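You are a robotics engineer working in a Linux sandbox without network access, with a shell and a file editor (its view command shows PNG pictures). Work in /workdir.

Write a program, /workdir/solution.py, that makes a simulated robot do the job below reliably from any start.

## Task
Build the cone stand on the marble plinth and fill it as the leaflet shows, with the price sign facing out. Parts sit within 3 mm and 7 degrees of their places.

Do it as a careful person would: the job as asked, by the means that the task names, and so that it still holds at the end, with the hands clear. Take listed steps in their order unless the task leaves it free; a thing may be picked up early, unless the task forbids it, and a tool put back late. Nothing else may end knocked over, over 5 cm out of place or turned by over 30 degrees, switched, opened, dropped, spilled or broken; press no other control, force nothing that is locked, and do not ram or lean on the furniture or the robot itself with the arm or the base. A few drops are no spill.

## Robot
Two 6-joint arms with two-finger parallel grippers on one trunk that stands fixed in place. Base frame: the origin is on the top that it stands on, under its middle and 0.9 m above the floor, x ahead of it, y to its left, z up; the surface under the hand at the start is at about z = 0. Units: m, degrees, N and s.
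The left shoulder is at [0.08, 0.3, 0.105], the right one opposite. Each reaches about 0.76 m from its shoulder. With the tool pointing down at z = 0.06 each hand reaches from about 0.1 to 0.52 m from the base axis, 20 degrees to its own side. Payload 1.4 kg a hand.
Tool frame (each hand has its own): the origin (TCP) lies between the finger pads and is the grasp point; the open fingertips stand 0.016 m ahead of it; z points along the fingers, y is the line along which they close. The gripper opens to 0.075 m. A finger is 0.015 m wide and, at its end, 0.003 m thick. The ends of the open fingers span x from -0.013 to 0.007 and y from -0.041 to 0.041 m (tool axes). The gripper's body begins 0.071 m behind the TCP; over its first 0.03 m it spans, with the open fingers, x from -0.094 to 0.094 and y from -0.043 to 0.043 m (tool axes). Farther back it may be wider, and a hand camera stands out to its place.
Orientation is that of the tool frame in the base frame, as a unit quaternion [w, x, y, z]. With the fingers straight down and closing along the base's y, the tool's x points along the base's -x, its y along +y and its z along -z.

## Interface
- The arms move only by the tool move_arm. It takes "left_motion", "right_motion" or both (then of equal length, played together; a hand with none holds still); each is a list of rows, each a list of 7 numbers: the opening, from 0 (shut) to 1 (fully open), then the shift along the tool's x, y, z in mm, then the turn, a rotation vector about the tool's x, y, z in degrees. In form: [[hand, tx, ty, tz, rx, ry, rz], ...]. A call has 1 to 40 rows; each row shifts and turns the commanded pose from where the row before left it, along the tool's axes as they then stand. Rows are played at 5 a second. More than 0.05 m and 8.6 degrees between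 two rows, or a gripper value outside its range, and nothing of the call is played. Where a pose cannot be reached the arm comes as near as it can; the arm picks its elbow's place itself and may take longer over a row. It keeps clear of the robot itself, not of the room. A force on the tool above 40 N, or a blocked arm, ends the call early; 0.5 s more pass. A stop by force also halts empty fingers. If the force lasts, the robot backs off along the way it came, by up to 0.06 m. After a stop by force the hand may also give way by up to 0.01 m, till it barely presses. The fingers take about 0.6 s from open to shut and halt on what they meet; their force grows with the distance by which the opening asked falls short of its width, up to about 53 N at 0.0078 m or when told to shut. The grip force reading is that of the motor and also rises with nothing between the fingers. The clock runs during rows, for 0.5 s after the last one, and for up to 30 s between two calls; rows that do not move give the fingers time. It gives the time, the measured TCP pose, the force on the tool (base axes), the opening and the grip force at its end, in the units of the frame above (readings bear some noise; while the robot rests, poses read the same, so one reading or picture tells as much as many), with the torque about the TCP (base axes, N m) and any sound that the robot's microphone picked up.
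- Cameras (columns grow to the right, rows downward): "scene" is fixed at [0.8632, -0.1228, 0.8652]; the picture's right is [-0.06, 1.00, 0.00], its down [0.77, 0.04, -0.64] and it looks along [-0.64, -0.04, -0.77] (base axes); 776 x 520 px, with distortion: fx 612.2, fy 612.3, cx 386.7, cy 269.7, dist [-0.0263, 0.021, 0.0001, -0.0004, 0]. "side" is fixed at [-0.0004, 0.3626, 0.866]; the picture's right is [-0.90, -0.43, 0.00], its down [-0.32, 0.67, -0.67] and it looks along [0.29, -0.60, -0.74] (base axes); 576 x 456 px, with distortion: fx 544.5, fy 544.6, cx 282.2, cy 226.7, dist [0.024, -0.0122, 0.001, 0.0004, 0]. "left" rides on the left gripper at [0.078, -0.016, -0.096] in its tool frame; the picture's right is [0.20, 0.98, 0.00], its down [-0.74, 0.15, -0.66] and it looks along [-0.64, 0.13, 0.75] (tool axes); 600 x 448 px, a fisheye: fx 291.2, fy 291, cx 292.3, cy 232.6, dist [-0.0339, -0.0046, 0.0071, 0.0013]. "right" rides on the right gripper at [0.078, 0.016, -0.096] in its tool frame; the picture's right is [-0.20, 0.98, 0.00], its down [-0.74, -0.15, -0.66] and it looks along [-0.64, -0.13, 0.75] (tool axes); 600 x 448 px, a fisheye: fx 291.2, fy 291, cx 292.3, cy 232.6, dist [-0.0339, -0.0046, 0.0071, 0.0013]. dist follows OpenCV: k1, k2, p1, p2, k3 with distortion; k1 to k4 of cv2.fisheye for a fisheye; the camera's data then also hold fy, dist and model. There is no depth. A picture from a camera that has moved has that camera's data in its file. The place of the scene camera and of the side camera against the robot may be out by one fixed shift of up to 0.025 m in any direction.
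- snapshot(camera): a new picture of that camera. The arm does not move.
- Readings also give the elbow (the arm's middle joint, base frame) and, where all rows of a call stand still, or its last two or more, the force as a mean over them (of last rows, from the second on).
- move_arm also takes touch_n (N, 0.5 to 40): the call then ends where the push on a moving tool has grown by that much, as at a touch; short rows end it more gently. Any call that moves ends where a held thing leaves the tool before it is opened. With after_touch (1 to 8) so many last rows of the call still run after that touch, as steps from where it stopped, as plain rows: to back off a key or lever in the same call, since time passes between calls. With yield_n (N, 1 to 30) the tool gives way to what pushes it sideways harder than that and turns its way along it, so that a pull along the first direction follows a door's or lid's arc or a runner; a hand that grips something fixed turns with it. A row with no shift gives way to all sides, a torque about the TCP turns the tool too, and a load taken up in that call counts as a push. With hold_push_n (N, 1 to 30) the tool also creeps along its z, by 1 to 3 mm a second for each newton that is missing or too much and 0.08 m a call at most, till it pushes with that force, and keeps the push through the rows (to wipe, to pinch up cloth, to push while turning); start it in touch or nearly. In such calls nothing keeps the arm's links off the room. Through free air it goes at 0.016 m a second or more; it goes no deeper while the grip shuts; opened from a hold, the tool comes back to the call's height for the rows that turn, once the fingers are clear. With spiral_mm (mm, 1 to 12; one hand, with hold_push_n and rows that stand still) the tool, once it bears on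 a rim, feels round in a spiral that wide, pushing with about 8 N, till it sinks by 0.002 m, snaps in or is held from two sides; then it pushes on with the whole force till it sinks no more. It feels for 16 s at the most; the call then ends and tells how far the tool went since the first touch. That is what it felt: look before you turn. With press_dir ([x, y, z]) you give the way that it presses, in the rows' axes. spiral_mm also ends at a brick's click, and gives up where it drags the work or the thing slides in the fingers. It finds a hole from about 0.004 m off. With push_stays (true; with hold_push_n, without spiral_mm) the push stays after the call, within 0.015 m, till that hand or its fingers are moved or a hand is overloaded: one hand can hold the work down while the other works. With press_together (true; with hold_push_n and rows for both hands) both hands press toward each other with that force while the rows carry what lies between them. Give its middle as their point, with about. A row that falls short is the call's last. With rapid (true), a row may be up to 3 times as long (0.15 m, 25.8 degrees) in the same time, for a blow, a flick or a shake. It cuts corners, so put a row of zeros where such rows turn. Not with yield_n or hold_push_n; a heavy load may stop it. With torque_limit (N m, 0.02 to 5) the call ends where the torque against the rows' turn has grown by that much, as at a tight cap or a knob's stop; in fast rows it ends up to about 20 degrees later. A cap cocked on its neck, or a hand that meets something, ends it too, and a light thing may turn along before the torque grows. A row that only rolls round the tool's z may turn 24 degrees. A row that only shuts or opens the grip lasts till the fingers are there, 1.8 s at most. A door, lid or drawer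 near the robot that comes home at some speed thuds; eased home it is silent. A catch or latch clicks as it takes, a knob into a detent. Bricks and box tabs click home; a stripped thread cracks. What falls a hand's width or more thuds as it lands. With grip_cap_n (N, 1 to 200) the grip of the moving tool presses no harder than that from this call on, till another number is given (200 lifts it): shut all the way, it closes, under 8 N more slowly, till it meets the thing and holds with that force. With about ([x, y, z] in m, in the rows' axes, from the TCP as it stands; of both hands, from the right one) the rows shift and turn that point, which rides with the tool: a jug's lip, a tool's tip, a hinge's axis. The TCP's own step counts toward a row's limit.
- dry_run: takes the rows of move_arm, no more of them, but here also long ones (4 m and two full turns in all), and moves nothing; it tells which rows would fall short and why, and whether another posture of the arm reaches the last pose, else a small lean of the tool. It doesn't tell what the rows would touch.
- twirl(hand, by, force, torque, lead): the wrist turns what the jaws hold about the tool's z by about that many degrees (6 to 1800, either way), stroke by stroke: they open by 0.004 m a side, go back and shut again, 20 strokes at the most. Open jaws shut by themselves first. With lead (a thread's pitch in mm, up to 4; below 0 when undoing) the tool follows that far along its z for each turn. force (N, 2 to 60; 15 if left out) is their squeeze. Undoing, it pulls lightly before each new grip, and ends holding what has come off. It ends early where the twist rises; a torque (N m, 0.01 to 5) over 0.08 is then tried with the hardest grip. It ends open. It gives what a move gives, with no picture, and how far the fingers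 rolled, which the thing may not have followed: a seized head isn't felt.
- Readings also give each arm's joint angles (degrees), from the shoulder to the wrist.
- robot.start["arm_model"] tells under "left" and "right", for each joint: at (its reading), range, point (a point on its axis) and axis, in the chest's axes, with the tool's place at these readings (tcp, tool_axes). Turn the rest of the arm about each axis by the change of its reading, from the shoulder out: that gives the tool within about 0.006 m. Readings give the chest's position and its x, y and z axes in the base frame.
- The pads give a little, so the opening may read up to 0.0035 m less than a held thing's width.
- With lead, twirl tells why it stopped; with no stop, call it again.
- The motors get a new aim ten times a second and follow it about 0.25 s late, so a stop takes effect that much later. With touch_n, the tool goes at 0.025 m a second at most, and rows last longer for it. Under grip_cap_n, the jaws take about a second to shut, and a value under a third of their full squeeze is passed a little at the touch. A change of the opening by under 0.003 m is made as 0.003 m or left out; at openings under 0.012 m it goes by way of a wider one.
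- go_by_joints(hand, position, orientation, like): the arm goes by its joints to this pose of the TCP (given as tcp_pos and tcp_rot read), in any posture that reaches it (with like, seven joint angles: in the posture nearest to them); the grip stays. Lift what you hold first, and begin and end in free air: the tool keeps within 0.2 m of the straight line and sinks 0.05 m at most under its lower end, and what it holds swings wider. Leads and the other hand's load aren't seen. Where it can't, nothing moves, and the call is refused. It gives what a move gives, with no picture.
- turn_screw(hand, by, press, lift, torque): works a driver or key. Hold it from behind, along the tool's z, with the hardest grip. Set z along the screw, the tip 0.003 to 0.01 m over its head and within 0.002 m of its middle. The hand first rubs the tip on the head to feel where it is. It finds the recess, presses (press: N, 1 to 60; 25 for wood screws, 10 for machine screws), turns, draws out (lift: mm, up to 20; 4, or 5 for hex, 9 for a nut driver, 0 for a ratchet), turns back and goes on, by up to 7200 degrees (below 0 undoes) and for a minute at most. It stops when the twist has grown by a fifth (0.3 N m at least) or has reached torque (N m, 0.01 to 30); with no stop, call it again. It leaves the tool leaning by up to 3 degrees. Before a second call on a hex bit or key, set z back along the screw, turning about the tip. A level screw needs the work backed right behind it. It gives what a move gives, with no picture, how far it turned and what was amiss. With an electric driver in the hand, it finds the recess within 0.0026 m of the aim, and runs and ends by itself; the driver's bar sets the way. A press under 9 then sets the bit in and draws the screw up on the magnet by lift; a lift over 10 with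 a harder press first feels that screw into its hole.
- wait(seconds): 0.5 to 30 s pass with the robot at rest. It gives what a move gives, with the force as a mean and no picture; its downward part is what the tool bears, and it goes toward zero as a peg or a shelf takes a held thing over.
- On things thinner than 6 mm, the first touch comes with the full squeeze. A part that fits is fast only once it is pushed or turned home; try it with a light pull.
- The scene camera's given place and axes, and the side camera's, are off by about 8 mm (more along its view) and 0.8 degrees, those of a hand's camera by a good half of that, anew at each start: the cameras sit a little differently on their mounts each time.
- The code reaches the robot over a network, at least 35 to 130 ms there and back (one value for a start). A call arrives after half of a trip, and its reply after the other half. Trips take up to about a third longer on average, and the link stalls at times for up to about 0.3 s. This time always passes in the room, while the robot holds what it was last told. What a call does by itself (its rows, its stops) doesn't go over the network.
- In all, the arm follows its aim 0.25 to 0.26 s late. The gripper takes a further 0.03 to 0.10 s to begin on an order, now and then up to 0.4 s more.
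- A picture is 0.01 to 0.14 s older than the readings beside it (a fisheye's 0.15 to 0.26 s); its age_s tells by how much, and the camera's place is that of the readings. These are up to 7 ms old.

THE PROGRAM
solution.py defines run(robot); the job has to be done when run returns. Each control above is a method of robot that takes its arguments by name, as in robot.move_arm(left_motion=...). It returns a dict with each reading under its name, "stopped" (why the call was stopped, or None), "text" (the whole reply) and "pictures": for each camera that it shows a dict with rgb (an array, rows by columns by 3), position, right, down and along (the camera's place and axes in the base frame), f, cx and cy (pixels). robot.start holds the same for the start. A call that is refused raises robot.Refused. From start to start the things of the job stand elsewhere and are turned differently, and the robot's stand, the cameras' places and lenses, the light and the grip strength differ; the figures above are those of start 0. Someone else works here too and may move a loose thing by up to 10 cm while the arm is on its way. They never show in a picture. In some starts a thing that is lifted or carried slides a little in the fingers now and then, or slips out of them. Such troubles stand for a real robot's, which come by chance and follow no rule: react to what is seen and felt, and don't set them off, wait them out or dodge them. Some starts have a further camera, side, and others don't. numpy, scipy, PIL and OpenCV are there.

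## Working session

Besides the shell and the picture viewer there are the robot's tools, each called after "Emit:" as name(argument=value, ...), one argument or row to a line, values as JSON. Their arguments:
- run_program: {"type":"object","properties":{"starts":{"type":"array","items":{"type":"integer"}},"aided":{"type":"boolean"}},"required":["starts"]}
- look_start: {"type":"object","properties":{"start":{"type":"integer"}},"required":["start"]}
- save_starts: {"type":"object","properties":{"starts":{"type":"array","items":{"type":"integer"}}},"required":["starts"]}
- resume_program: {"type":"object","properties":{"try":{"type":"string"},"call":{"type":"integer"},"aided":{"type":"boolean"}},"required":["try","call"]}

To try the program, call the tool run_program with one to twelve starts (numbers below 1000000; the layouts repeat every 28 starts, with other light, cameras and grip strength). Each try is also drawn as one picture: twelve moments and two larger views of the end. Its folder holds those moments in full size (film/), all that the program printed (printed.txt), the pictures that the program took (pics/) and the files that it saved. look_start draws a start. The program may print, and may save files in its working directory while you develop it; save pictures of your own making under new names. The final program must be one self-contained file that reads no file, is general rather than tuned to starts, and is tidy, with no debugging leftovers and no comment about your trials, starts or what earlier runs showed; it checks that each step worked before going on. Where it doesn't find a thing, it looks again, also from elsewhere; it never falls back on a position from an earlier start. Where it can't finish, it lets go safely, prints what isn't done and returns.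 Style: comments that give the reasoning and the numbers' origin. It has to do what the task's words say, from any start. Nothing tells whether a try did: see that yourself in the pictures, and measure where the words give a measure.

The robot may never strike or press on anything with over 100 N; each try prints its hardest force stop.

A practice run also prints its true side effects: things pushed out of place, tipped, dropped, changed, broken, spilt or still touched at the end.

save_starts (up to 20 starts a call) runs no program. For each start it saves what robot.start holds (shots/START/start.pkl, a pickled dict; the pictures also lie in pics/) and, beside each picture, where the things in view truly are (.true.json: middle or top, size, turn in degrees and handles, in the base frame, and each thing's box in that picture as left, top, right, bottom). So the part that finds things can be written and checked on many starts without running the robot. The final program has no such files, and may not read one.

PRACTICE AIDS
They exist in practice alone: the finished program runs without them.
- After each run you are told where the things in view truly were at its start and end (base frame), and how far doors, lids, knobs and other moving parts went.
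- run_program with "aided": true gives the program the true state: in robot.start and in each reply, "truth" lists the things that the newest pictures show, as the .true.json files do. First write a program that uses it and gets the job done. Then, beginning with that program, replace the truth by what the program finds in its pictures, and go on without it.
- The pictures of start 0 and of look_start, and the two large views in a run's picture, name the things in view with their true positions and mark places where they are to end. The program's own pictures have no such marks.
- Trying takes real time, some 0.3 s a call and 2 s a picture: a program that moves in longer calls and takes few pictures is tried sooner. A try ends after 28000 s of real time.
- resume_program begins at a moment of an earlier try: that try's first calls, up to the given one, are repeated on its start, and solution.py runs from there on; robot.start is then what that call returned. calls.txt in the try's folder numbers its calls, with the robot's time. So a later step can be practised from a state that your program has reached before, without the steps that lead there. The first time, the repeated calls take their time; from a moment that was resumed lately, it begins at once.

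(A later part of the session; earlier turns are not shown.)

```bash
cd /workdir; cat src/p1*.py src/p2*.py src/p3*.py
```

```text
"""Build the cone stand on the marble plinth and fill it as the leaflet shows.

The leaflet's steps: two uprights into the plinth's end slots, the shelf onto their tabs, the
red, yellow and green cone into the shelf (left to right, seen from the sign's side), and last
the price sign into its slot with the text facing out.

The arms read their own pose wrong by several degrees, while the slots leave half a millimetre
of play. So the program fits the outlines of the known shapes to the hand cameras' pictures and
feeds them to one Kalman filter, which learns the errors of both arms together with the places
of all things. Grasps, views and paths are planned on that estimate, and every pick and every
placing is checked in new pictures.

Lengths are in mm and angles in radians; the robot's interface is converted where it is called.
"""
import collections
import itertools

import cv2
import numpy as np
from numpy.linalg import inv, norm
from scipy.spatial.transform import Rotation

DEG = np.pi / 180
X, Y, Z = np.eye(3)
EYE = np.eye(4)
RANDOM = np.random.default_rng(1)


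class Trouble(Exception):
    """A step did not work; the message says what is amiss."""


# ---------------------------------------------------------------- poses
# Poses are 4 x 4 matrices. All helpers also take stacks of them.

def rotation(vector):
    vector = np.array(vector, float)
    return Rotation.from_rotvec(vector.reshape(-1, 3)).as_matrix().reshape(*vector.shape[:-1], 3, 3)


def pose(R, p):
    R, p = np.asarray(R, float), np.asarray(p, float)
    T = np.zeros(np.broadcast_shapes(R.shape[:-2], p.shape[:-1]) + (4, 4))
    T[..., :3, :3], T[..., :3, 3], T[..., 3, 3] = R, p, 1
    return T


def shift(x, y, z):
    return pose(np.eye(3), np.stack(np.broadcast_arrays(x, y, z), -1))


def turn(axis, angle):
    return pose(rotation(np.multiply.outer(angle, axis)), np.zeros(3))


def motion(step):
    """The pose that a six-vector (shift, rotation vector) stands for."""
    step = np.asarray(step, float)
    return pose(rotation(step[..., 3:]), step[..., :3])


def step_between(A, B):
    """The six-vector that takes pose A to pose B, in A's own axes."""
    D = inv(A) @ B
    return np.r_[D[:3, 3], Rotation.from_matrix(D[:3, :3]).as_rotvec()]


def adjoint(T):
    """Converts a small step in T's own axes into the same motion in the outer axes."""
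    R = T[:3, :3]
    return np.block([[R, np.cross(T[:3, 3], R.T).T], [np.zeros((3, 3)), R]])


def moved(T, points):
    return points @ np.swapaxes(T[..., :3, :3], -1, -2) + T[..., None, :3, 3]


def unit(v):
    return v / np.maximum(norm(v, axis=-1, keepdims=True), 1e-9)


def dot(a, b):
    return np.einsum('...i,...i', a, b)


def spread(shift_mm, turn_deg):
    """Standard deviations of a pose, each given for all three axes or axis by axis."""
    return np.r_[np.broadcast_to(shift_mm, 3), np.broadcast_to(turn_deg, 3) * DEG]


def straight(A, B, step_mm=12, step_deg=4):
    """Poses on the straight way from A to B, both included."""
    step = step_between(A, B)
    count = int(max(norm(step[:3]) / step_mm, norm(step[3:]) / (step_deg * DEG))) + 1
    return A @ motion(np.linspace(0, 1, count + 1)[:, None] * step)


# ---------------------------------------------------------------- the arm's build
# Link lengths and joint ranges are those of robot.start["arm_model"], with each joint's zero
# moved so that all joints at zero make the offsets below line up with the base axes.

JOINT_AXES = np.array([Z, Y, Y, Y, X, Z])
LINKS = np.array([[0, 0, 0], [20, 0, 0], [0, 0, 264], [245, 0, 60], [0, 0, -74], [0, 0, 0]], float)
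FLANGE = pose(np.diag([-1, 1, -1]), [-44, 0, -166.3])
JOINT_LOW = np.array([-148, -88, -88, -178, -88, -118]) * DEG
JOINT_HIGH = np.array([148, 118, 85, -2, 88, 118]) * DEG
SHOULDERS = {'left': shift(60, 300, 105), 'right': shift(60, -300, 105)}


def link_frames(base, q):
    """The frames of the six joints and of the tool, (..., 7, 4, 4)."""
    T, frames = base, []
    for joint, (axis, link) in enumerate(zip(JOINT_AXES, LINKS)):
        T = T @ pose(rotation(q[..., joint, None] * axis), link)
        frames.append(T)
    return np.stack(frames + [T @ FLANGE], -3)


def joint_angles(base, tool):
    """Joint angles for tool poses, in closed form; NaN where the arm is too short.

    The last two axes meet in a point of the arm's upright plane, which gives the first joint.
    The tool's z then gives the wrist's pitch and yaw, and a triangle shoulder and elbow."""
    T = inv(base) @ tool @ inv(FLANGE)
    x, y, z = np.moveaxis(T[..., :3, 3], -1, 0)
    heading = np.arctan2(y, x)
    R = rotation(-heading[..., None] * Z) @ T[..., :3, :3]
    yaw = -np.arcsin(np.clip(R[..., 1, 2], -1, 1))
    pitch = np.arctan2(R[..., 0, 2], R[..., 2, 2])
    roll = np.arctan2(R[..., 1, 0], R[..., 1, 1])
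    out = np.hypot(x, y) - LINKS[1, 0] - LINKS[4, 2] * np.sin(pitch)
    up = z - LINKS[4, 2] * np.cos(pitch)
    upper, fore = norm(LINKS[2]), norm(LINKS[3])
    cosine = (out ** 2 + up ** 2 - upper ** 2 - fore ** 2) / (2 * upper * fore)
    bend = np.where(abs(cosine) <= 1, np.arccos(np.clip(cosine, -1, 1)), np.nan)
    shoulder = np.arctan2(out, up) - np.arctan2(fore * np.sin(bend), upper + fore * np.cos(bend))
    elbow = bend - np.arctan2(LINKS[3, 0], LINKS[3, 2])
    return np.stack([heading, shoulder, elbow, pitch - shoulder - elbow, yaw, roll], -1)


def joint_room(q):
    """How far the tightest joint is from its end; a nearly straight elbow counts as an end."""
    straight_elbow = 12 * DEG - np.arctan2(LINKS[3, 0], LINKS[3, 2])
    room = np.minimum(np.minimum(q - JOINT_LOW, JOINT_HIGH - q).min(-1), q[..., 2] - straight_elbow)
    return np.nan_to_num(room, nan=-1)


def weight_torques(frames):
    """Torque (N m) of the arm's own weight about each joint; the masses (kg) are rough guesses
    that only set the shape of the sag, whose size the filter learns."""
    p = frames[:, :3, 3] / 1000
    axes = np.einsum('jab,jb->ja', frames[:6, :3, :3], JOINT_AXES)
    masses = [(1, 1.2, (p[1] + p[2]) / 2), (2, 1.0, (p[2] + p[3]) / 2), (3, 0.4, p[4]),
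              (5, 0.9, p[5] - 0.06 * axes[5])]
    torques = np.zeros(6)
    for last, mass, centre in masses:
        torques[:last + 1] += dot(np.cross(centre - p[:last + 1], -9.8 * mass * Z), axes[:last + 1])
    return torques


# The robot's bulk as balls (x, y, z, radius), for clearance and for what hides what. The sizes
# are those of the task's description, filled in from pictures of one hand taken by the other.
GAP_OPEN = 75.0
FINGER_SECTIONS = [(13.5, -2, 3), (8, -7, 3.5), (2, -12, 4), (-5, -18, 5), (-13, -26, 6.5),
                   (-22, -35, 9.5), (-33, -47, 14), (-45, -66, 19), (-58, -92, 23)]  # z, back, thick
FINGER = np.array([(x, thick / 2, z, thick / 2 + 0.3) for z, back, thick in FINGER_SECTIONS
                   for x in np.linspace(back + thick / 2, 8 - thick / 2,
                                        int((8 - back) / max(6, 1.2 * thick)) + 1)]
                  + [(4, thick - 4, z, 4.5) for z, back, thick in FINGER_SECTIONS[-4:]])
PALM = np.array([(x, y, -78, 18) for x in (-74, -52, -30, -9) for y in (-25, 0, 25)]
                + [(-44, 0, z, 33) for z in (-105, -135, -165)]
                + [(x, 0, -118, 12) for x in (0, 20, 40, 60)] + [(90, 0, -113, 24)], float)
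ARM_BALLS = ([(0, (0, 0, z), 42) for z in (-70, -30)]
             + [(1, (0, 0, z), 40) for z in np.linspace(0, 264, 7)]
             + [(2, (x, 0, 60), 36) for x in np.linspace(10, 245, 7)]
             + [(3, (0, 0, -40), 38), (3, (30, 0, -74), 38), (3, (65, 0, -74), 38)])  # frame, centre, radius


def hand_balls(side, gap):
    """The balls of a hand in its tool frame; the fingers come first."""
    finger = FINGER + [0, gap / 2, 0, 0]
    palm = PALM.copy()
    palm[:, 1] += (-16 if side == 'left' else 16) * np.clip((palm[:, 0] + 9) / 99, 0, 1)
    return np.vstack([finger, finger * [1, -1, 1, 1], palm])


def arm_balls(frames):
    index, centres, radii = (np.array(column) for column in zip(*ARM_BALLS))
    at = moved(frames[..., index, :, :], centres[:, None, :].astype(float))[..., 0, :]
    return np.concatenate([at, np.broadcast_to(radii[:, None], at.shape[:-1] + (1,))], -1)


def moved_balls(T, balls):
    at = moved(T, balls[:, :3])
    return np.concatenate([at, np.broadcast_to(balls[:, 3:], at.shape[:-1] + (1,))], -1)


# ---------------------------------------------------------------- the things' shapes
# All measures were fitted to pictures of the parts from many sides.

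WHITE, DARK, WOOD, PINK, RED, YELLOW, GREEN = range(7)
ON_EDGE = turn(X, 90 * DEG)  # stands an outline up: its second axis becomes z


class Solid:
    """An outline with holes and its distance field. It is extruded to its thickness, or,
    without one, turned about its second axis."""

    def __init__(self, rings, thickness=None, frame=EYE):
        self.rings = [np.array(ring, float) for ring in rings]
        self.thickness, self.frame = thickness, frame
        low, high = self.rings[0].min(0), self.rings[0].max(0)
        half = thickness / 2 if thickness else high[0]
        self.low, self.high = np.r_[low, -half], np.r_[high, half]
        self.pixel, self.corner = max(0.25, (high - low).max() / 600), low - 12
        mask = np.zeros(((high - low + 24) / self.pixel).astype(int)[::-1], np.uint8)
        cv2.fillPoly(mask, [np.rint((ring - self.corner) / self.pixel * 16).astype(np.int32)
                            for ring in self.rings], 1, shift=4)
        self.field = self.pixel * (cv2.distanceTransform(1 - mask, cv2.DIST_L2, 5)
                                   - cv2.distanceTransform(mask, cv2.DIST_L2, 5))

    def box_distance(self, points):
        beyond = np.maximum(self.low - points, points - self.high)
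        return norm(np.maximum(beyond, 0), axis=-1) + np.minimum(beyond.max(-1), 0)

    def distance(self, points):
        """Signed distance of points given in the solid's own frame."""
        u, v, w = np.moveaxis(points, -1, 0)
        if not self.thickness:
            u = np.hypot(u, w)
        rows, columns = self.field.shape
        flat = self.field[np.clip((v - self.corner[1]) / self.pixel + 0.5, 0, rows - 1).astype(int),
                          np.clip((u - self.corner[0]) / self.pixel + 0.5, 0, columns - 1).astype(int)]
        if self.thickness:
            deep = abs(w) - self.thickness / 2
            flat = np.where((flat > 0) & (deep > 0), np.hypot(flat, deep), np.maximum(flat, deep))
        return np.maximum(flat, self.box_distance(points))

    def blocks(self, eye, points):
        """Which of the sight lines from the eye to the points pass through the solid."""
        ray = points - eye
        ends = (np.array([self.low, self.high])[:, None] - eye) / np.where(ray == 0, 1e-9, ray)
        enter = np.maximum(ends.min(0).max(-1), 0)
        leave = np.minimum(ends.max(0).min(-1), 1 - 1.5 / norm(ray, axis=-1))
        hit = enter < leave
        along = np.linspace(enter[hit], leave[hit], 14)[1:-1, :, None]
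        hit[hit] = self.distance(eye + along * ray[hit]).min(0, initial=1) < -0.5
        return hit

    def balls(self):
        """Balls that fill the solid, for its clearance while it is carried."""
        if not self.thickness:
            heights = np.linspace(self.low[1] + 2, self.high[1] - 8, 14)
            centres = np.outer(heights, Y)
            radii = np.maximum(-self.distance(centres), 2) + 1
        else:
            half = self.thickness / 2
            axes = [np.linspace(low + half, high - half, int((high - low) / (3.5 * half)) + 2)
                    for low, high in zip(self.low[:2], self.high[:2])]
            centres = np.array(list(itertools.product(*axes, [0])))
            centres = centres[self.distance(centres) < 1]
            radii = np.full(len(centres), half)
        return np.c_[moved(self.frame, centres), radii]


def disc(radius, x=0, y=0):
    angles = np.linspace(0, 2 * np.pi, 64, endpoint=False)
    return radius * np.c_[np.cos(angles), np.sin(angles)] + [x, y]


def oblong(width, height, x=0, y=0, corner=0):
    """A rectangle, counter-clockwise, with rounded corners if a radius is given."""
    signs = np.array([(1, 1), (-1, 1), (-1, -1), (1, -1)])
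    centres = signs * [width / 2 - corner, height / 2 - corner] + [x, y]
    return np.repeat(centres, 16, 0) + disc(corner) if corner else centres


def mirrored(half):
    """The whole outline of a right half that is listed from bottom to top."""
    half = np.array(half, float)
    return np.vstack([half, half[::-1] * [-1, 1]])


def block(size, centre):
    return Solid([oblong(*size[:2])], size[2], shift(*centre))


def ring_edges(ring, spacing, frame, level, face, colour, always, hole=False):
    """Samples along a ring that lies at a level of a frame, on a face that looks up or down.

    A row holds the point, the normal of that face, the normal of the wall beside it, whether
    the edge shows whenever its face does (or only as a silhouette), and its inner colour."""
    sides = np.roll(ring, -1, 0) - ring
    lengths = norm(sides, axis=1)
    ends = np.cumsum(lengths)
    count = max(int(ends[-1] / spacing), 8)
    arcs = (np.arange(count) + 0.5) * ends[-1] / count
    side = np.searchsorted(ends, arcs)
    along = unit(sides)
    points = ring[side] + along[side] * (arcs - ends[side] + lengths[side])[:, None]
    sharp = ring[dot(along, np.roll(along, 1, 0)) < 0.85]
    keep = norm(points[:, None] - sharp, axis=2).min(1, initial=9) > 1.2  # corners blur
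    walls = np.c_[along[side, 1], -along[side, 0], np.zeros(count)] * (-1 if hole else 1)
    return np.c_[moved(frame, np.c_[points, np.full(count, level)]),
                 np.tile(face * frame[:3, 2], (count, 1)), walls @ frame[:3, :3].T,
                 np.full(count, always), np.full(count, colour)][keep]


def solid_edges(solid, spacing, colour, rings=(0,), faces=(1, -1), always=False):
    return np.vstack([ring_edges(solid.rings[ring], spacing, solid.frame, face * solid.thickness / 2,
                                 face, colour, always, hole=ring > 0)
                      for ring in rings for face in faces])


def corner_edges(solid, colour):
    """Samples on the short edges that run across a plate at its outer corners."""
    ring, R = solid.rings[0], solid.frame[:3, :3]
    along = unit(np.roll(ring, -1, 0) - ring)
    walls = np.c_[along[:, 1], -along[:, 0], np.zeros(len(ring))]
    before = np.roll(walls, 1, 0)
    return np.array([np.r_[moved(solid.frame, np.array([[*ring[i], level]]))[0], R @ before[i],
                           R @ unit(walls[i] - before[i] * dot(walls[i], before[i])), False, colour]
                     for i in np.flatnonzero(np.cross(before, walls)[:, 2] > 0.7)
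                     for level in (-solid.thickness / 5, solid.thickness / 5)])


class Shape:
    """What is known of a kind of thing.

    rests: the poses in which it lies or stands on a surface at z = 0.
    symmetries: the turns that leave it looking the same.
    roughness: how far (mm) even a perfect fit of this model may be off."""
< truncated lines 333-413 >
    waist = np.c_[19.3 + 8.7 * along ** 2, np.linspace(UPRIGHT_FOOT, UPRIGHT_SHOULDER, 21)]
    body = Solid([mirrored([(20, -43.5), (20, UPRIGHT_FOOT), *waist, (14, UPRIGHT_SHOULDER), (14, 43.5)])],
                 6, ON_EDGE)
    return Shape(PINK, [body], [solid_edges(body, 2.5, PINK), corner_edges(body, PINK)],
                 [shift(0, 0, 3) @ ON_EDGE], [EYE, HALF_TURN])


def shelf_shape():
    body = Solid([oblong(260, 58, corner=10)] + [disc(21, x) for x in (-CONE_PITCH, 0, CONE_PITCH)]
                 + [oblong(6.8, 28.8, x) for x in (-SLOT_X, SLOT_X)], 8)
    return Shape(WHITE, [body], [solid_edges(body, 6, WHITE, range(4)),
                                 solid_edges(body, 4, WHITE, (4, 5), always=True)],
                 [shift(0, 0, 4)], [EYE, HALF_TURN, turn(X, np.pi), turn(Y, np.pi)])


def sign_shape():
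    """The text is on a black panel on the face that looks along -y."""
    body = Solid([mirrored([(12, -26), (12, SIGN_FOOT), (29, SIGN_FOOT), (29, 26)])], 6, ON_EDGE)
    panel = ring_edges(oblong(54.5, 35.5, 0, 6.5), 2.5, ON_EDGE, 3, 1, DARK, True)
    return Shape(WOOD, [body], [solid_edges(body, 2.5, WOOD), corner_edges(body, WOOD), panel],
                 [shift(0, 0, 3) @ turn(X, way * 90 * DEG) for way in (1, -1)])


BOARD_TOP, HOLDER_TOP = 10, 24


def parts_board_shape():
    """A board with a slotted holder for the uprights and the sign, and two bearers for the shelf."""
    base = block((260, 280, BOARD_TOP), (0, 0, BOARD_TOP / 2))
    return Shape(WOOD, [base, block((50, 250, 14), (70, 0, 17))]
                 + [block((70, 16, 14), (-50, y, 17)) for y in (-95, 95)],
                 [solid_edges(base, 9, WOOD)], roughness=0.5)


def cone_board_shape():
    base, rack = block((260, 280, BOARD_TOP), (0, 0, BOARD_TOP / 2)), block((56, 250, 50), (-30, 0, 35))
    holes = [ring_edges(disc(14.5, -30, y), 4, EYE, 60, 1, DARK, True) for y in (-85, 0, 85)]
    return Shape(WOOD, [base, rack], [solid_edges(base, 9, WOOD)] + holes, roughness=0.5)


def leaflet_shape():
    """A card that leans back on a stand and faces -y."""
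    card = Solid([oblong(420, 300, 0, 150)], 3, shift(0, -95.5, 5) @ turn(X, 60.3 * DEG))
    stand = Solid([[(-92, 0), (97, 0), (40, 225)]], 270, turn(Z, 90 * DEG) @ ON_EDGE)
    return Shape(WHITE, [card, stand], [solid_edges(card, 9, WHITE, faces=[1], always=True)], roughness=3)


def cap_shape():
    body = Solid([disc(16)], 14, shift(0, 0, 7))
    return Shape(WHITE, [body], [solid_edges(body, 2.5, WHITE)], roughness=1)


# ---------------------------------------------------------------- what is believed

class Belief:
    """A Kalman filter over the arms' errors and the things' poses.

    Each member keeps its own mean, takes corrections by nudge() and tells by sensitivity() how
    the filter's variables move it (as a motion in the base axes). The covariance is kept here."""

    def __init__(self):
        self.members, self.cov = [], np.zeros((0, 0))

    def add(self, member, deviations):
        member.slot = slice(len(self.cov), len(self.cov) + len(deviations))
        self.members.append(member)
        self.cov = np.pad(self.cov, (0, len(deviations)))
        self.cov[member.slot, member.slot] = np.diag(np.square(deviations))

    def fade(self, member, kept, deviations):
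        """Keeps only a share of what is known of each variable; the rest is new doubt."""
        self.cov[member.slot] *= np.reshape(kept, (-1, 1))
        self.cov[:, member.slot] *= kept
        self.cov[member.slot, member.slot] += np.diag((1 - np.square(kept)) * np.square(deviations))

    def relation(self, viewer, thing):
        """The thing's pose in the viewer's frame, and how the variables move it (in its axes)."""
        count, T = len(self.cov), thing.pose
        return inv(viewer.pose) @ T, adjoint(inv(T)) @ (thing.sensitivity(count) - viewer.sensitivity(count))

    def doubt(self, viewer, thing):
        """The same pose with its covariance."""
        T, H = self.relation(viewer, thing)
        return T, H @ self.cov @ H.T + np.diag(spread(0.02, 0.01) ** 2)

    def surprise(self, viewer, thing, fit):
        """How far a fitted pose is from the believed one, in squared standard deviations."""
        T, cov = self.doubt(viewer, thing)
        away = step_between(fit.seen, T)
        return away @ np.linalg.solve(np.eye(6) + fit.information @ cov, fit.information @ away)

    def correct(self, viewer, thing, fit):
        """Takes in a fitted pose. The step is repeated, as first errors are far from linear."""
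        total, seen, information = np.zeros(len(self.cov)), fit.seen, fit.information
        for _ in range(3):
            T, H = self.relation(viewer, thing)
            gain = self.cov @ H.T @ inv(np.eye(6) + information @ H @ self.cov @ H.T) @ information
            step = gain @ (H @ total - step_between(seen, T)) - total
            total += step
            for member in self.members:
                member.nudge(step[member.slot])
        self.cov -= gain @ H @ self.cov
        self.cov = (self.cov + self.cov.T) / 2


class Body:
    """A member of the filter with a pose in the frame of what carries it: an arm, a thing or the table."""

    def __init__(self, belief):
        self.belief, self.carrier, self.local = belief, None, None
        belief.add(self, np.zeros(6))

    @property
    def known(self):
        return self.local is not None and (not isinstance(self.carrier, Body) or self.carrier.known)

    @property
    def pose(self):
        return self.carrier.pose @ self.local if self.carrier else self.local

    def scatter(self, deviations):
        """The covariance of the pose, for deviations along and about the carrier's axes."""
        A = np.kron(np.eye(2), self.local[:3, :3].T) * deviations
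        return A @ A.T

    def hand_over(self, carrier, deviations):
        """Leaves the body where it is, but has something else carry it."""
        self.put(carrier, inv(carrier.pose) @ self.pose if carrier else self.pose, deviations)

    def loosen(self, deviations):
        self.belief.cov[self.slot, self.slot] += self.scatter(deviations)

    def put(self, carrier, local, deviations):
        self.carrier, self.local = carrier, local
        self.belief.fade(self, np.zeros(6), np.zeros(6))
        self.loosen(deviations)

    def nudge(self, step):
        if self.local is not None:
            self.local = self.local @ motion(step)

    def sensitivity(self, count):
        J = self.carrier.sensitivity(count) if self.carrier else np.zeros((6, count))
        J[:, self.slot] += adjoint(self.pose)
        return J


class Thing(Body):
    """flat: it always stands level on the table.
    misses: in how many pictures it has failed to show since it was last seen.
    confirmed: a second picture has shown it where it was found.
    seats: the places that are made for it, and where it is looked for first.
    last_spot: where it got lost."""

    def __init__(self, belief, name, shape, flat):
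        super().__init__(belief)
        self.name, self.shape, self.flat = name, shape, flat
        self.misses, self.confirmed, self.seats, self.last_spot = 0, False, [], None

    @property
    def held(self):
        return isinstance(self.carrier, Arm)

    @property
    def leeway(self):
        """What a nudge or a slide may change; between the pads, that is mostly within their plane."""
        if self.flat:
            return spread((4, 4, 0), (0, 0, 2))
        return spread(3, 500 / self.shape.size) * ([1, 0.4, 1, 0.4, 1, 0.4] if self.held else 1)

    def lose(self):
        self.last_spot, self.carrier, self.local = self.pose[:2, 3], None, None
        self.misses, self.confirmed = 0, False


class Arm:
    """An arm as it truly stands: its joint readings plus the errors that the filter learns."""
    BASE, OFFSET, SAG, PLAY, MOUNT = (slice(i, i + 6) for i in range(0, 30, 6))
    # The task gives 2 to 6 degrees for the hand, and about 5 mm and 0.5 degrees for its camera.
    # PLAY is backlash and all else that changes from one posture to the next.
    DEVIATIONS = np.r_[spread(4, 1.2), np.array([1, 1.5, 1.5, 2, 2, 4]) * DEG,
                       np.array([0, 0.15, 0.2, 1, 1, 0]) * DEG,
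                       np.array([0.12, 0.1, 0.1, 0.15, 0.15, 0.2]) * DEG, spread((4, 4, 9), 0.4)]

    def __init__(self, belief, side, start):
        self.belief, self.side = belief, side
        self.errors = np.zeros(30)
        belief.add(self, self.DEVIATIONS)
        self.q, self.held = None, None
        self.setbacks = []  # tool poses at which a step has failed
        self.take(start)
        self.command, self.grip = self.read, self.gap / GAP_OPEN
        self.camera = HandCamera(self, start['pictures'][side])

    def take(self, reply):
        """Takes over the readings of a reply."""
        w, x, y, z = reply[self.side + '_tcp_rot']
        self.read = pose(Rotation.from_quat([x, y, z, w]).as_matrix(),
                         np.multiply(reply[self.side + '_tcp_pos'], 1000))
        self.gap = 1000 * reply[self.side + '_finger_gap']
        q = joint_angles(SHOULDERS[self.side], self.read)
        if np.isnan(q).any():  # rounding can put a stretched arm just out of its own reach
            q = np.delete(reply[self.side + '_joint angles'], 2) * DEG - np.array([0, 0, 90, 90, 90, 0]) * DEG
            q *= [-1, 1, 1, 1, 1, 1] if self.side == 'left' else [1, 1, 1, 1, -1, -1]
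        if self.q is not None:
            change = np.maximum(abs(q - self.q) - 0.05 * DEG, 0)  # less is the readings' rounding
            kept = np.ones(30)
            kept[self.PLAY] = np.exp(-change / (1.5 * DEG) - norm(change) / (20 * DEG))
            self.errors *= kept
            self.belief.fade(self, kept, self.DEVIATIONS)
        self.q = q
        self.nudge(0)

    def strain(self, times):
        """Forgets the play, and allows so many times more of it: a touch bends the arm unseen."""
        kept = np.ones(30)
        kept[self.PLAY] = 0
        self.belief.fade(self, kept, times * self.DEVIATIONS)
        self.nudge(self.errors * (kept - 1))

    def nudge(self, step):
        self.errors += step
        self.base = SHOULDERS[self.side] @ motion(self.errors[self.BASE])
        self.frames = link_frames(self.base, self.q + self.joint_errors(self.q))
        self.pose = self.frames[6]

    def joint_errors(self, q):
        torques = weight_torques(link_frames(EYE, q))
        return self.errors[self.OFFSET] + self.errors[self.SAG] * torques + self.errors[self.PLAY]

    def sensitivity(self, count, frames=None):
        frames = self.frames if frames is None else frames
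        axes = np.einsum('jab,jb->ja', frames[:6, :3, :3], JOINT_AXES)
        joints = np.c_[np.cross(frames[:6, :3, 3], axes), axes].T
        J = np.zeros((6, count))
        J[:, self.slot] = np.c_[adjoint(self.base), joints, joints * weight_torques(frames), joints,
                                np.zeros((6, 6))]
        return J

    def posture(self, tool):
        """The true joint angles that put the tool at these poses."""
        return joint_angles(self.base, tool)

    def room(self, posture):
        """How far these postures are from the joints' ends, which hold for the readings."""
        return joint_room(posture - self.errors[self.OFFSET])

    def reading_for(self, posture):
        """What the tool's pose will read in this true posture."""
        return link_frames(SHOULDERS[self.side], posture - self.joint_errors(posture))[6]

    def balls(self):
        return np.vstack([moved_balls(self.pose, hand_balls(self.side, self.gap)), arm_balls(self.frames)])


class Camera:
    """A lens in the model of cv2.fisheye: the radius in the picture is a polynomial of the angle."""

    def __init__(self, name, shot):
        self.name = name
        self.given = pose(np.array([shot['right'], shot['down'], shot['along']]).T, np.multiply(shot['position'], 1000))
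        self.focal = np.array([shot['f'], shot['fy']], np.float32)
        self.centre = np.array([shot['cx'], shot['cy']], np.float32)
        self.size = np.array(shot['rgb'].shape[1::-1])
        self.bend, self.rim = np.array(shot['dist'], np.float32), 307  # a fisheye is black from 314 px out
        if shot['model'] != 'fisheye':  # over its narrow field, an ordinary lens fits the same model
            angles = np.linspace(0.01, 0.8, 50)
            flat, (k1, k2) = np.tan(angles), shot['dist'][:2]
            stretch = flat * (1 + k1 * flat ** 2 + k2 * flat ** 4) / angles - 1
            self.bend = np.linalg.lstsq(angles[:, None] ** [2, 4, 6, 8], stretch)[0].astype(np.float32)
            self.rim = np.inf

    def project(self, points):
        points = np.asarray(points, np.float32)
        off_axis = np.hypot(points[..., 0], points[..., 1]) + 1e-9
        angle = np.arctan2(off_axis, points[..., 2])
        square, k = np.minimum(angle * angle, 2), self.bend
        scale = angle * (1 + square * (k[0] + square * (k[1] + square * (k[2] + square * k[3])))) / off_axis
        return points[..., :2] * scale[..., None] * self.focal + self.centre

    def rays(self, pixels):
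        flat = (pixels - self.centre) / self.focal
        angles = np.linspace(0, 1.4, 200)
        radii = (self.project(np.c_[np.sin(angles), 0 * angles, np.cos(angles)])[:, 0]
                 - self.centre[0]) / self.focal[0]
        angle = np.interp(norm(flat, axis=-1), radii, angles)
        return np.c_[unit(flat) * np.sin(angle)[:, None], np.cos(angle)]

    def resolves(self, shape, poses):
        """Whether a shape at these poses in the camera's frame spans enough pixels to be told."""
        return self.focal[0] * shape.size > 40 * norm(poses[..., :3, 3], axis=-1)

    def covers(self, pixels):
        """Which pixels lie well inside the picture."""
        u, v = pixels[..., 0], pixels[..., 1]
        return ((u > 3) & (v > 3) & (u < self.size[0] - 4) & (v < self.size[1] - 4)
                & ((u - self.centre[0]) ** 2 + (v - self.centre[1]) ** 2 < self.rim ** 2))


class FixedCamera(Camera, Body):
    """The camera that overlooks the table; the task gives its place to about 2 cm and 0.8 degrees."""

    def __init__(self, belief, name, shot):
        Camera.__init__(self, name, shot)
        Body.__init__(self, belief)
        self.put(None, self.given, spread(15, 0.7))


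class HandCamera(Camera):

    def __init__(self, arm, shot):
        super().__init__(arm.side, shot)
        self.arm, self.given_mount = arm, inv(arm.read) @ self.given

    @property
    def mount(self):
        return self.given_mount @ motion(self.arm.errors[Arm.MOUNT])

    @property
    def pose(self):
        return self.arm.pose @ self.mount

    def sensitivity(self, count, frames=None):
        frames = self.arm.frames if frames is None else frames
        J = self.arm.sensitivity(count, frames)
        J[:, self.arm.slot][:, Arm.MOUNT] = adjoint(frames[6] @ self.mount)
        return J
```

```bash
cd /workdir; sed -n 130,222p src/p2*.py
```

```text
class Shape:
    """What is known of a kind of thing.

    rests: the poses in which it lies or stands on a surface at z = 0.
    symmetries: the turns that leave it looking the same.
    roughness: how far (mm) even a perfect fit of this model may be off."""

    def __init__(self, colour, solids, edges, rests=(EYE,), symmetries=(EYE,), roughness=0.15):
        self.colour, self.solids = colour, solids
        self.size = norm(solids[0].high - solids[0].low)
        self.roughness = np.diag(spread(roughness, 1.5 * roughness / self.size / DEG) ** 2)
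        self.edges = np.vstack(edges)
        self.colours = self.edges[:, 10].astype(int)
        self.rests, self.symmetries = np.array(rests), np.array(symmetries)
        self.balls = solids[0].balls()

    def outline(self, eye, pick=slice(None)):
        """The edge samples as seen from an eye in the shape's frame: their points, the directions
        across them that lead away from their colour, and whether they face the eye."""
        points, face, wall, always = np.split(self.edges[pick, :10], [3, 6, 9], 1)
        ray = unit(points - eye[..., None, :])
        a, b = dot(ray, face), dot(ray, wall)
        across = unit(abs(a)[..., None] * wall - (np.sign(a) * b)[..., None] * face)
        showing = np.where(always[:, 0] > 0, a < -0.2, (a < 0) != (b < 0))
        return np.broadcast_to(points, ray.shape), across, showing


class ConeShape(Shape):
    """A paper cone with a white band and snacks on top; z runs from the tip to the rim."""
    SLOPE, TIP, RIM, TOP = 0.2195, -66.5, 50.5, 66.5  # heights from the middle of the whole
    RIM_RADIUS = 28

    def __init__(self, colour):
        body = Solid([mirrored([(self.radius(self.TIP), self.TIP), (self.RIM_RADIUS, self.RIM),
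                                (19, self.TOP)])], frame=ON_EDGE)
        heights = np.r_[np.arange(self.TIP + 4, 31, 3.5), 42, 45, 48]
        flanks = np.zeros((2 * len(heights), 11))
        flanks[:, 2], flanks[:, 9], flanks[:, 10] = np.repeat(heights, 2), np.tile([1, -1], len(heights)), colour
        self.flank_count = len(flanks)
        lean = np.arctan(self.SLOPE)
        lying = shift(0, 0, self.radius(0) * np.cos(lean)) @ turn(Y, 90 * DEG - lean)
        super().__init__(colour, [body], [flanks, self.hoop(34, 1, colour), self.hoop(39, -1, colour),
                                          self.hoop(self.RIM, 1, colour)],
                         [lying, shift(0, 0, -self.TIP)], turn(Z, np.arange(0, 360, 15) * DEG), 0.5)

    def radius(self, height):
        return self.RIM_RADIUS + self.SLOPE * (height - self.RIM)

    def hoop(self, height, way, colour):
        """Samples on a circle where the paper's colour ends, going up (way = 1) or down."""
        out = np.c_[disc(1)[::2], np.zeros(32)]
        return np.c_[out * self.radius(height) + height * Z, unit(out - self.SLOPE * Z),
                     way * unit(out * self.SLOPE + Z), np.ones(32), np.full(32, colour)]

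    def outline(self, eye, pick=slice(None)):
        """The two flanks run where the sight lines graze the cone, so they move with the eye."""
        points, across, showing = (np.array(part) for part in super().outline(eye, pick))
        flank = np.arange(len(self.edges))[pick] < self.flank_count
        height, side = self.edges[pick][flank][:, [2, 9]].T
        x, y, z = np.moveaxis(eye[..., None, :], -1, 0)
        cosine = self.radius(z) / np.maximum(np.hypot(x, y), 1e-6)
        angle = np.arctan2(y, x) + side * np.arccos(np.clip(cosine, -1, 1))
        out = np.stack([np.cos(angle), np.sin(angle), 0 * angle], -1)
        points[..., flank, :] = out * self.radius(height)[:, None] + np.outer(height, Z)
        across[..., flank, :] = unit(out - self.SLOPE * Z)
        showing[..., flank] = abs(cosine) < 0.9
        return points, across, showing


HALF_TURN = turn(Z, np.pi)
PLINTH_TOP = 22
SLOT_X, ROW_Y, CONE_PITCH, SIGN_Y = 115, 14, 68, -40  # the plinth's holes; the sign's side is -y
UPRIGHT_FOOT, UPRIGHT_SHOULDER = -30.5, 25.5  # heights of the upright's ledges above its middle
SIGN_FOOT = -13


def plinth_shape():
    body = Solid([oblong(270, 116, corner=4), oblong(24.8, 6.8, 0, SIGN_Y)]
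                 + [oblong(6.8, 40.8, x, ROW_Y) for x in (-SLOT_X, SLOT_X)]
                 + [disc(7, x, ROW_Y) for x in (-CONE_PITCH, 0, CONE_PITCH)],
                 PLINTH_TOP, shift(0, 0, PLINTH_TOP / 2))
    return Shape(WHITE, [body], [solid_edges(body, 9, WHITE, faces=[1], always=True),
                                 solid_edges(body, 4, WHITE, range(1, 7), [1], always=True)])


def upright_shape():
    along = np.linspace(-1, 1, 21)
    waist = np.c_[19.3 + 8.7 * along ** 2, np.linspace(UPRIGHT_FOOT, UPRIGHT_SHOULDER, 21)]
    body = Solid([mirrored([(20, -43.5), (20, UPRIGHT_FOOT), *waist, (14, UPRIGHT_SHOULDER), (14, 43.5)])],
                 6, ON_EDGE)
    return Shape(PINK, [body], [solid_edges(body, 2.5, PINK), corner_edges(body, PINK)],
                 [shift(0, 0, 3) @ ON_EDGE], [EYE, HALF_TURN])
```

```bash
cd /workdir; cat src/p4*.py
```

```text
# ---------------------------------------------------------------- seeing

def ramp(value, low, high):
    return np.clip((value - low) / (high - low), 0, 1)


class Picture:
    """A picture, with a map from 0 to about 1 for each colour of the things."""
    CLEAR_DROP = 0.3  # a fall in a colour map that surely is an edge
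    EDGE_NOISE = 0.8  # px; more than one sample's scatter, since neighbours err together

    def __init__(self, camera, rgb):
        self.camera = camera
        rgb = rgb.astype(np.float32)
        high, low = rgb.max(2), rgb.min(2)
        grey = rgb[(high > 60) & (high < 250) & (high - low < 0.16 * high)]  # steel, floor, marble
        self.rgb = rgb * (grey.mean() / grey.mean(0)) if len(grey) > 2000 else rgb
        smooth = cv2.GaussianBlur(self.rgb, (0, 0), 0.7)
        high, low = smooth.max(2), smooth.min(2)
        r, g, b = np.moveaxis(smooth / (high + 8)[..., None], -1, 0)
        level = max(np.percentile(low, 93), 150)
        self.colours = np.stack([
            ramp(np.log((low + 8) / level), -1.5, 0.3) * 1.3,
            1 - ramp(high / level, 0.15, 0.55),
            ramp(r - g, 0.04, 0.15) * ramp(g - b, 0.03, 0.16) * ramp(g - b, 0.43, 0.33),
            ramp(r - g, 0.06, 0.16) * ramp(r - g, 0.55, 0.45) * ramp(g - b, 0.08, 0.01) * ramp(high / level, 0.15, 0.3),
            ramp(r - g, 0.42, 0.58) * ramp(g - b, 0.2, 0.1),
            ramp(g - b, 0.3, 0.45) * ramp(r - g, 0.42, 0.3) * ramp(r - g, -0.08, 0.04),
            ramp(g - r, 0.12, 0.35) * ramp(g - b, 0.05, 0.2)], -1).astype(np.float32)

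    def colour_at(self, points, colours):
        """The colour maps at points of the camera's frame; NaN outside the picture."""
        pixels = self.camera.project(points)
        inside = self.camera.covers(pixels)
        u, v = np.moveaxis(np.where(inside[..., None], pixels + 0.5, 0).astype(int), -1, 0)
        return np.where(inside, self.colours[v, u, colours], np.nan)

    def contrast(self, shape, poses, width, pick):
        """For many poses at once: how much of the outline has its colour inside, and not outside,
        at a distance of so many pixels."""
        eye = inv(poses)[..., :3, 3]
        points, across, showing = shape.outline(eye, pick)
        step = across * (width / self.camera.focal[0] * norm(points - eye[..., None, :], axis=-1))[..., None]
        inner, outer = (self.colour_at(moved(poses, points + way * step), shape.colours[pick])
                        for way in (-1, 1))
        return np.nansum(np.clip((inner - outer) / (2 * self.CLEAR_DROP), -0.5, 1) * showing, -1)

    def edge_offsets(self, points, steps, colours, reach):
        """How many steps from each point its edge lies (NaN if none is within reach), and
        whether its colour is there before the point, and beyond it.

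        The colour map picks the edge, or else, as for wood before wood, a sharp change of shade.
        The picture's own steepest change then places it finely."""
        offsets = np.arange(-reach - 2, reach + 2.1, 0.5)
        pixels = self.camera.project(points[:, None] + offsets[:, None] * steps[:, None])
        rows = np.arange(len(points))
        profile = np.zeros(pixels.shape[:2], np.float32)
        for colour in np.unique(colours):
            profile[colours == colour] = cv2.remap(self.colours[..., colour], pixels[colours == colour],
                                                   None, cv2.INTER_LINEAR)
        shades = cv2.remap(self.rgb, pixels, None, cv2.INTER_CUBIC)
        change = norm(shades[:, :-2] - shades[:, 2:], axis=-1)
        sharpness = change[:, 2:-2] / (norm(shades[:, 3:-3], axis=-1) + 60) * (profile[:, :-6] > 0.5)
        drop = np.maximum(profile[:, :-6] - profile[:, 6:], np.minimum(sharpness * 2.2, 0.6 * self.CLEAR_DROP + sharpness / 10))
        best = np.argmax(drop * np.exp(-0.5 * (offsets[3:-3] / reach) ** 2), 1)
        near = np.clip(best[:, None] + 2 + np.arange(-2, 3), 1, change.shape[1] - 2)
        peak = near[rows, change[rows[:, None], near].argmax(1)]
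        before, at, after = (change[rows, peak + i] for i in (-1, 0, 1))
        fine = np.clip(0.5 * (before - after) / np.minimum(before - 2 * at + after, -1e-3), -1, 1)
        found = drop[rows, best] > 0.35 * self.CLEAR_DROP
        return (np.where(found, offsets[peak + 1] + 0.5 * fine, np.nan),
                profile[:, offsets < 0].max(1) > 0.4, profile[:, offsets > 1].min(1) > 0.4)


def edge_jacobian(camera, points, across, eye):
    """How many pixels each edge sample moves across itself for a step of the thing."""
    return np.c_[across, np.cross(points, across)] * (camera.focal[0] / norm(points - eye, axis=1))[:, None]


class Fit:
    """A shape's outline fitted to a picture, from an expected pose in the camera's frame.

    pose, information: the result, and how well the picture alone fixes it.
    expected, matched: how many samples should show, and how many of these lie on an edge.
    blind: how many of the others have the thing's colour on both sides, and so tell little.
    absent: the share of all that lacks this colour."""

    def __init__(self, picture, shape, expected_pose, cov, visible):
        self.picture, self.shape = picture, shape
        self.pose, self.information = expected_pose, np.zeros((6, 6))
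        self.matched, self.blind, self.absent = 0, 0, 1
        self.pick = visible(expected_pose)
        if len(self.pick) >= 12:
            self.scatter(cov)
            self.pick = visible(self.pose)
        self.expected = len(self.pick)
        if self.expected >= 12:
            self.refine(expected_pose, inv(cov))

    @property
    def share(self):
        return self.matched / max(self.expected - self.blind / 2, 12)

    def edges(self):
        eye = inv(self.pose)[:3, 3]
        points, across, showing = self.shape.outline(eye, self.pick)
        return points, across, showing, edge_jacobian(self.picture.camera, points, across, eye)

    def scatter(self, cov):
        """Tries many poses and closes in on the best, until the outline is within a pixel or two."""
        J, pick = self.edges()[3], self.pick[::len(self.pick) // 90 + 1]
        weight, mean = inv(cov), np.zeros(6)
        for _ in range(8):
            blur = np.sqrt(dot(J @ cov, J).mean())
            if blur < 1.2:
                break
            steps = RANDOM.multivariate_normal(mean, 1.5 * cov, int(min(150 * blur, 1500)), method='cholesky')
            scores = self.picture.contrast(self.shape, self.pose @ motion(steps), np.clip(0.6 * blur, 1.5, 7), pick)
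            best = steps[np.argsort(0.25 * dot(steps @ weight, steps) - scores)[:16]]
            mean, cov = best.mean(0), 0.9 * np.cov(best.T) + 0.05 * cov
        self.pose = self.pose @ motion(mean)

    def refine(self, expected_pose, weight):
        """Robust least squares on the edges' offsets. A seventh unknown is the bleed by which
        blur widens the whole outline, which would otherwise pass for nearness."""
        prior = np.pad(weight, (0, 1))
        prior[6, 6] = 1 / 0.3 ** 2
        for reach in (5, 4, 3, 2, 2):
            points, across, showing, J = self.edges()
            steps = across / norm(J[:, :3], axis=1)[:, None] @ self.pose[:3, :3].T
            offsets, inside, outside = self.picture.edge_offsets(moved(self.pose, points), steps,
                                                                 self.shape.colours[self.pick], reach)
            found = showing & ~np.isnan(offsets)
            J, offsets = np.c_[J, np.ones(len(J))][found], offsets[found]
            pull, step = prior @ np.r_[step_between(self.pose, expected_pose), 0], np.zeros(7)
            for scale in np.array([2, 1, 0.6, 0.5]) * max(1, reach / 2.5):
                trust = 1 / (1 + ((offsets - J @ step) / scale) ** 2) / Picture.EDGE_NOISE ** 2
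                normal = (J.T * trust) @ J
                step = np.linalg.solve(normal + prior, J.T @ (trust * offsets) + pull)
            self.pose = self.pose @ motion(step[:6])
        found[found] = abs(offsets - J @ step) < 1
        self.matched, self.blind, self.absent = found.sum(), (inside & outside & ~found).sum(), 1 - inside.mean()
        sharp = normal[:6, :6] - np.outer(normal[6, :6], normal[6, :6]) / (normal + prior)[6, 6]
        self.information = np.linalg.solve(np.eye(6) + sharp @ self.shape.roughness, sharp)
        # The filter has its own prior, so it gets the pose with this fit's prior taken out again.
        away = step_between(expected_pose, self.pose)
        self.seen = self.pose @ motion(np.linalg.solve(sharp + 0.05 * weight, weight @ away))


class Scene:
    """Everything on the table: the two arms and the things, known or not yet."""
    POLE = np.array([(0, 0, z, 50 if z < 100 else 25) for z in range(25, 700, 35)], float)
    SELF_GAP = 25
    TABLE = np.array([[60, -760], [640, 660]])  # where things may be: what the arms can reach

    def __init__(self, start):
        self.belief = Belief()
        self.arms = [Arm(self.belief, side, start) for side in ('right', 'left')]
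        self.overview = FixedCamera(self.belief, 'scene', start['pictures']['scene'])
        self.things, self.keep_out = [], []

    def new(self, name, shape, flat=False):
        self.things.append(Thing(self.belief, name, shape, flat))
        return self.things[-1]

    def solids(self, without=()):
        return [(solid, thing.pose @ solid.frame) for thing in self.things
                if thing.known and thing not in without for solid in thing.shape.solids]

    def cargo(self, carrier):
        return [thing for thing in self.things if thing.carrier is carrier and thing.local is not None]

    def in_sight(self, camera, view, points, solids, balls):
        """Which points (base frame) the camera at this pose has in its picture and unhidden."""
        seen = camera.covers(camera.project(moved(inv(view), points)))
        eye = view[:3, 3]
        rays, centres = points[seen] - eye, balls[:, :3] - eye
        apart = norm(centres, axis=1) > balls[:, 3] + 25  # leaves out the camera's own housing
        along = np.clip(rays @ centres[apart].T / dot(rays, rays)[:, None], 0, 1)
        misses = norm(along[..., None] * rays[:, None] - centres[apart], axis=2) - balls[apart, 3]
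        seen[seen] = misses.min(1) > 1.5
        for solid, frame in solids:
            if seen.any():
                back = inv(frame)
                seen[seen] = ~solid.blocks(moved(back, eye[None])[0], moved(back, points[seen]))
        return seen

    def visible(self, camera, view, shape, T, solids, balls):
        """The numbers of the edge samples that show, of a shape at the pose T."""
        points, _, showing = shape.outline((inv(T) @ view)[:3, 3])
        own = [(solid, T @ solid.frame) for solid in shape.solids]
        return np.flatnonzero(showing)[self.in_sight(camera, view, moved(T, points[showing]), own + solids, balls)]

    def robot_balls(self):
        return np.vstack([arm.balls() for arm in self.arms] + [self.POLE])

    def fit(self, picture, thing, expected, cov):
        camera, solids, balls = picture.camera, self.solids([thing]), self.robot_balls()
        return Fit(picture, thing.shape, expected, cov,
                   lambda T: self.visible(camera, camera.pose, thing.shape, camera.pose @ T, solids, balls))

    def clearance(self, balls, without):
        """The least distance from some balls to the things."""
        return min((solid.distance(moved(inv(frame), balls[:, :3])) - balls[:, 3]).min()
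                   for solid, frame in self.solids(without))

    def study(self, picture, subjects=()):
        """Tracks the known things in a picture, and searches it for the others and for the missed.

        Returns the things that showed. A thing that merely fits badly counts as missed only if
        it is among the subjects of the picture, since chance views are often poor."""
        seen = set()
        for thing in self.things:
            if thing.known:
                thing.loosen(thing.leeway / (25 if thing.held else 80))  # keeps the filter open to news
                if self.track(picture, thing, thing in subjects):
                    seen.add(thing)
                    thing.misses, thing.confirmed = 0, True
        for thing in self.things:
            astray = thing.misses + (thing in subjects) > 1 or not (thing.confirmed or thing.carrier)
            if astray and not thing.held and self.detect(picture, thing):
                for each in [thing, *self.cargo(thing)]:
                    each.misses, each.confirmed = 0, False
        return seen

    def track(self, picture, thing, insist):
        """Corrects the belief by a thing's outline near its believed place; True if it is there."""
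        camera, belief = picture.camera, self.belief
        expected, cov = belief.doubt(camera, thing)
        if not camera.resolves(thing.shape, expected):
            return False
        fit = self.fit(picture, thing, expected, cov)
        if fit.expected < 20:
            return False
        if fit.share < 0.6 or belief.surprise(camera, thing, fit) > 25:
            enough = 30 if insist else max(0.4 * thing.shape.outline(inv(expected)[:3, 3])[2].sum(), 30)
            if fit.expected < enough and not insist:
                return False
            for times in (1, 3, 8)[:1 + insist + (insist and thing.held)]:  # it may have been nudged, or have slid
                wide = self.fit(picture, thing, expected, cov + thing.scatter(times * thing.leeway))
                if wide.share > 0.7 and wide.matched >= enough:
                    thing.loosen(times * thing.leeway)
                    fit = wide
                    break
            else:
                thing.misses += fit.share < 0.5 and (insist or fit.absent > 0.6)
                return False
        belief.correct(camera, thing, fit)
        return True

    def detect(self, picture, thing):
        """Looks for a thing anywhere in a picture, and puts it there if it is found: first in its
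        seats or lying at rest, then, if it has been seen before, also leaning on something."""
        camera = picture.camera
        for lean in (0, 20)[:1 + (not thing.flat and (thing.known or thing.last_spot is not None))]:
            guesses = self.guesses(picture, thing, lean)
            guesses += [seat.pose for seat in thing.seats if seat.carrier.known and not lean]
            # The outline may hardly tell the two ways round apart.
            guesses += [shift(*T[:3, 3]) @ HALF_TURN @ pose(T[:3, :3], np.zeros(3)) for T in guesses]
            tries = [(*self.weigh(picture, thing, T, 4 + lean / 3), T) for T in guesses]
            score, fit, T = max(tries, key=lambda one: one[0], default=(0, None, None))
            if score > 0:
                before = thing.carrier, thing.local, self.belief.cov.copy()
                thing.put(None, T, spread((100, 100, 0.1), (0.03, 0.03, 30)) if thing.flat
                          else spread((50, 50, 6 + lean / 3), (8 + lean / 2, 8 + lean / 2, 30)))
                if self.belief.surprise(camera, thing, fit) < 30:
                    self.belief.correct(camera, thing, fit)
                    return True
                thing.carrier, thing.local, self.belief.cov = before
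        return False

    def weigh(self, picture, thing, guess, degrees):
        """Fits a thing, and what it carries, near a guessed pose. Returns a score, which is above
        zero if it is there, and the fit."""
        camera, shape = picture.camera, thing.shape
        expected = inv(camera.pose) @ guess
        if not camera.resolves(shape, expected):
            return 0, None
        fit = self.fit(picture, thing, expected, np.diag(spread(degrees * (shape.size / 160 + 0.5), degrees) ** 2))
        whole = shape.outline(inv(fit.pose)[:3, 3])[2].sum()
        if fit.matched < max((0.6 if thing.flat else 0.74) * fit.expected, 0.4 * whole, 25):
            return 0, None
        pixels = camera.project(moved(fit.pose, fit.edges()[0]))
        breadth = np.sqrt(np.linalg.eigvalsh(np.cov(pixels.T))[0])  # seen edge-on, it would fit any straight edge
        if breadth < 3.5 + shape.size / 100 or not self.is_filled(picture, thing, fit):
            return 0, None
        fits = [fit] + [self.fit(picture, load, fit.pose @ load.local, np.diag(spread(1.5, 1) ** 2))
                        for load in self.cargo(thing)]
        matched, expected = sum(one.matched for one in fits), sum(one.expected for one in fits)
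        return (2 * matched - expected) * (matched > 0.62 * expected), fit

    def is_filled(self, picture, thing, fit):
        """Whether a fitted outline has the thing's colour all over, and is not that of its like."""
        camera = picture.camera
        points = moved(camera.pose @ fit.pose, thing.shape.balls[:, :3])
        for other in self.things:
            if other is not thing and other.known and not other.misses and other.shape.colour == thing.shape.colour:
                if norm(other.pose[:3, 3] - (camera.pose @ fit.pose)[:3, 3]) < 0.25 * min(thing.shape.size, other.shape.size):
                    return False
        points = points[self.in_sight(camera, camera.pose, points, self.solids([thing]), self.robot_balls())]
        colours = picture.colour_at(moved(inv(camera.pose), points), thing.shape.colour)
        return len(points) > 0 and (colours > 0.5).mean() > 0.5

    def guesses(self, picture, thing, lean):
        """Poses in which the thing may rest, leaning by about so many degrees; the likeliest first.

        Each guess puts a random point of the thing under a random pixel of its colour. A few
        inner points weed out most guesses, and the outline ranks the rest."""
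        camera, shape = picture.camera, thing.shape
        view, eye = camera.pose, camera.pose[:3, 3]
        levels = [0] if thing.flat else [0, BOARD_TOP] + [0, BOARD_TOP, HOLDER_TOP] * (thing.last_spot is not None)
        pixels = np.argwhere(picture.colours[::3, ::3, shape.colour] > 0.75)[:, ::-1] * 3
        rays = camera.rays(RANDOM.permutation(pixels)[:1500]) @ view[:3, :3].T
        rays = rays[rays[:, 2] < -0.1]
        spots = eye + rays * ((max(levels) + 25 - eye[2]) / rays[:, 2:])
        rays = rays[self.on_table(spots) & self.in_sight(camera, view, spots, self.solids([thing]), self.robot_balls())]
        if len(rays) < 8:
            return []
        count = min(300 * len(rays), 30000)
        body = RANDOM.permutation(shape.balls[:, :3])
        poses = (turn(Z, RANDOM.uniform(0, 2 * np.pi, count)) @ turn(X, RANDOM.normal(0, lean * DEG, count))
                 @ turn(Z, RANDOM.uniform(0, 2 * np.pi, count)) @ RANDOM.choice(shape.rests, count))
        sunk = moved(poses, body[:30])[..., 2].min(1) if lean else 0
        poses[:, 2, 3] += RANDOM.choice(levels, count) - np.minimum(sunk, 0)
        anchors, rays = moved(poses, RANDOM.choice(body, count)[:, None])[:, 0], RANDOM.choice(rays, count)
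        poses[:, :3, 3] += eye + rays * ((anchors[:, 2:] - eye[2]) / rays[:, 2:]) - anchors
        poses = poses[self.on_table(poses[:, :3, 3]) & camera.resolves(shape, inv(view) @ poses)]
        filled = np.nansum(picture.colour_at(moved(inv(view) @ poses, body[:16]), shape.colour) > 0.6, -1)
        poses = poses[np.argsort(-filled)[:6000]]
        scores = picture.contrast(shape, inv(view) @ poses, np.clip(shape.size / 30, 4, 9),
                                  slice(None, None, len(shape.edges) // 130 + 1))
        guesses = []
        for T in poses[np.argsort(-scores)[:60]]:
            if all(norm(moved(T, body[:16]) - moved(other, body[:16]), axis=1).mean() > shape.size / 6
                   for other in guesses):
                guesses.append(T)
        return guesses[:4]

    def on_table(self, points):
        return ((points[:, :2] > self.TABLE[0]) & (points[:, :2] < self.TABLE[1])).all(1)
```

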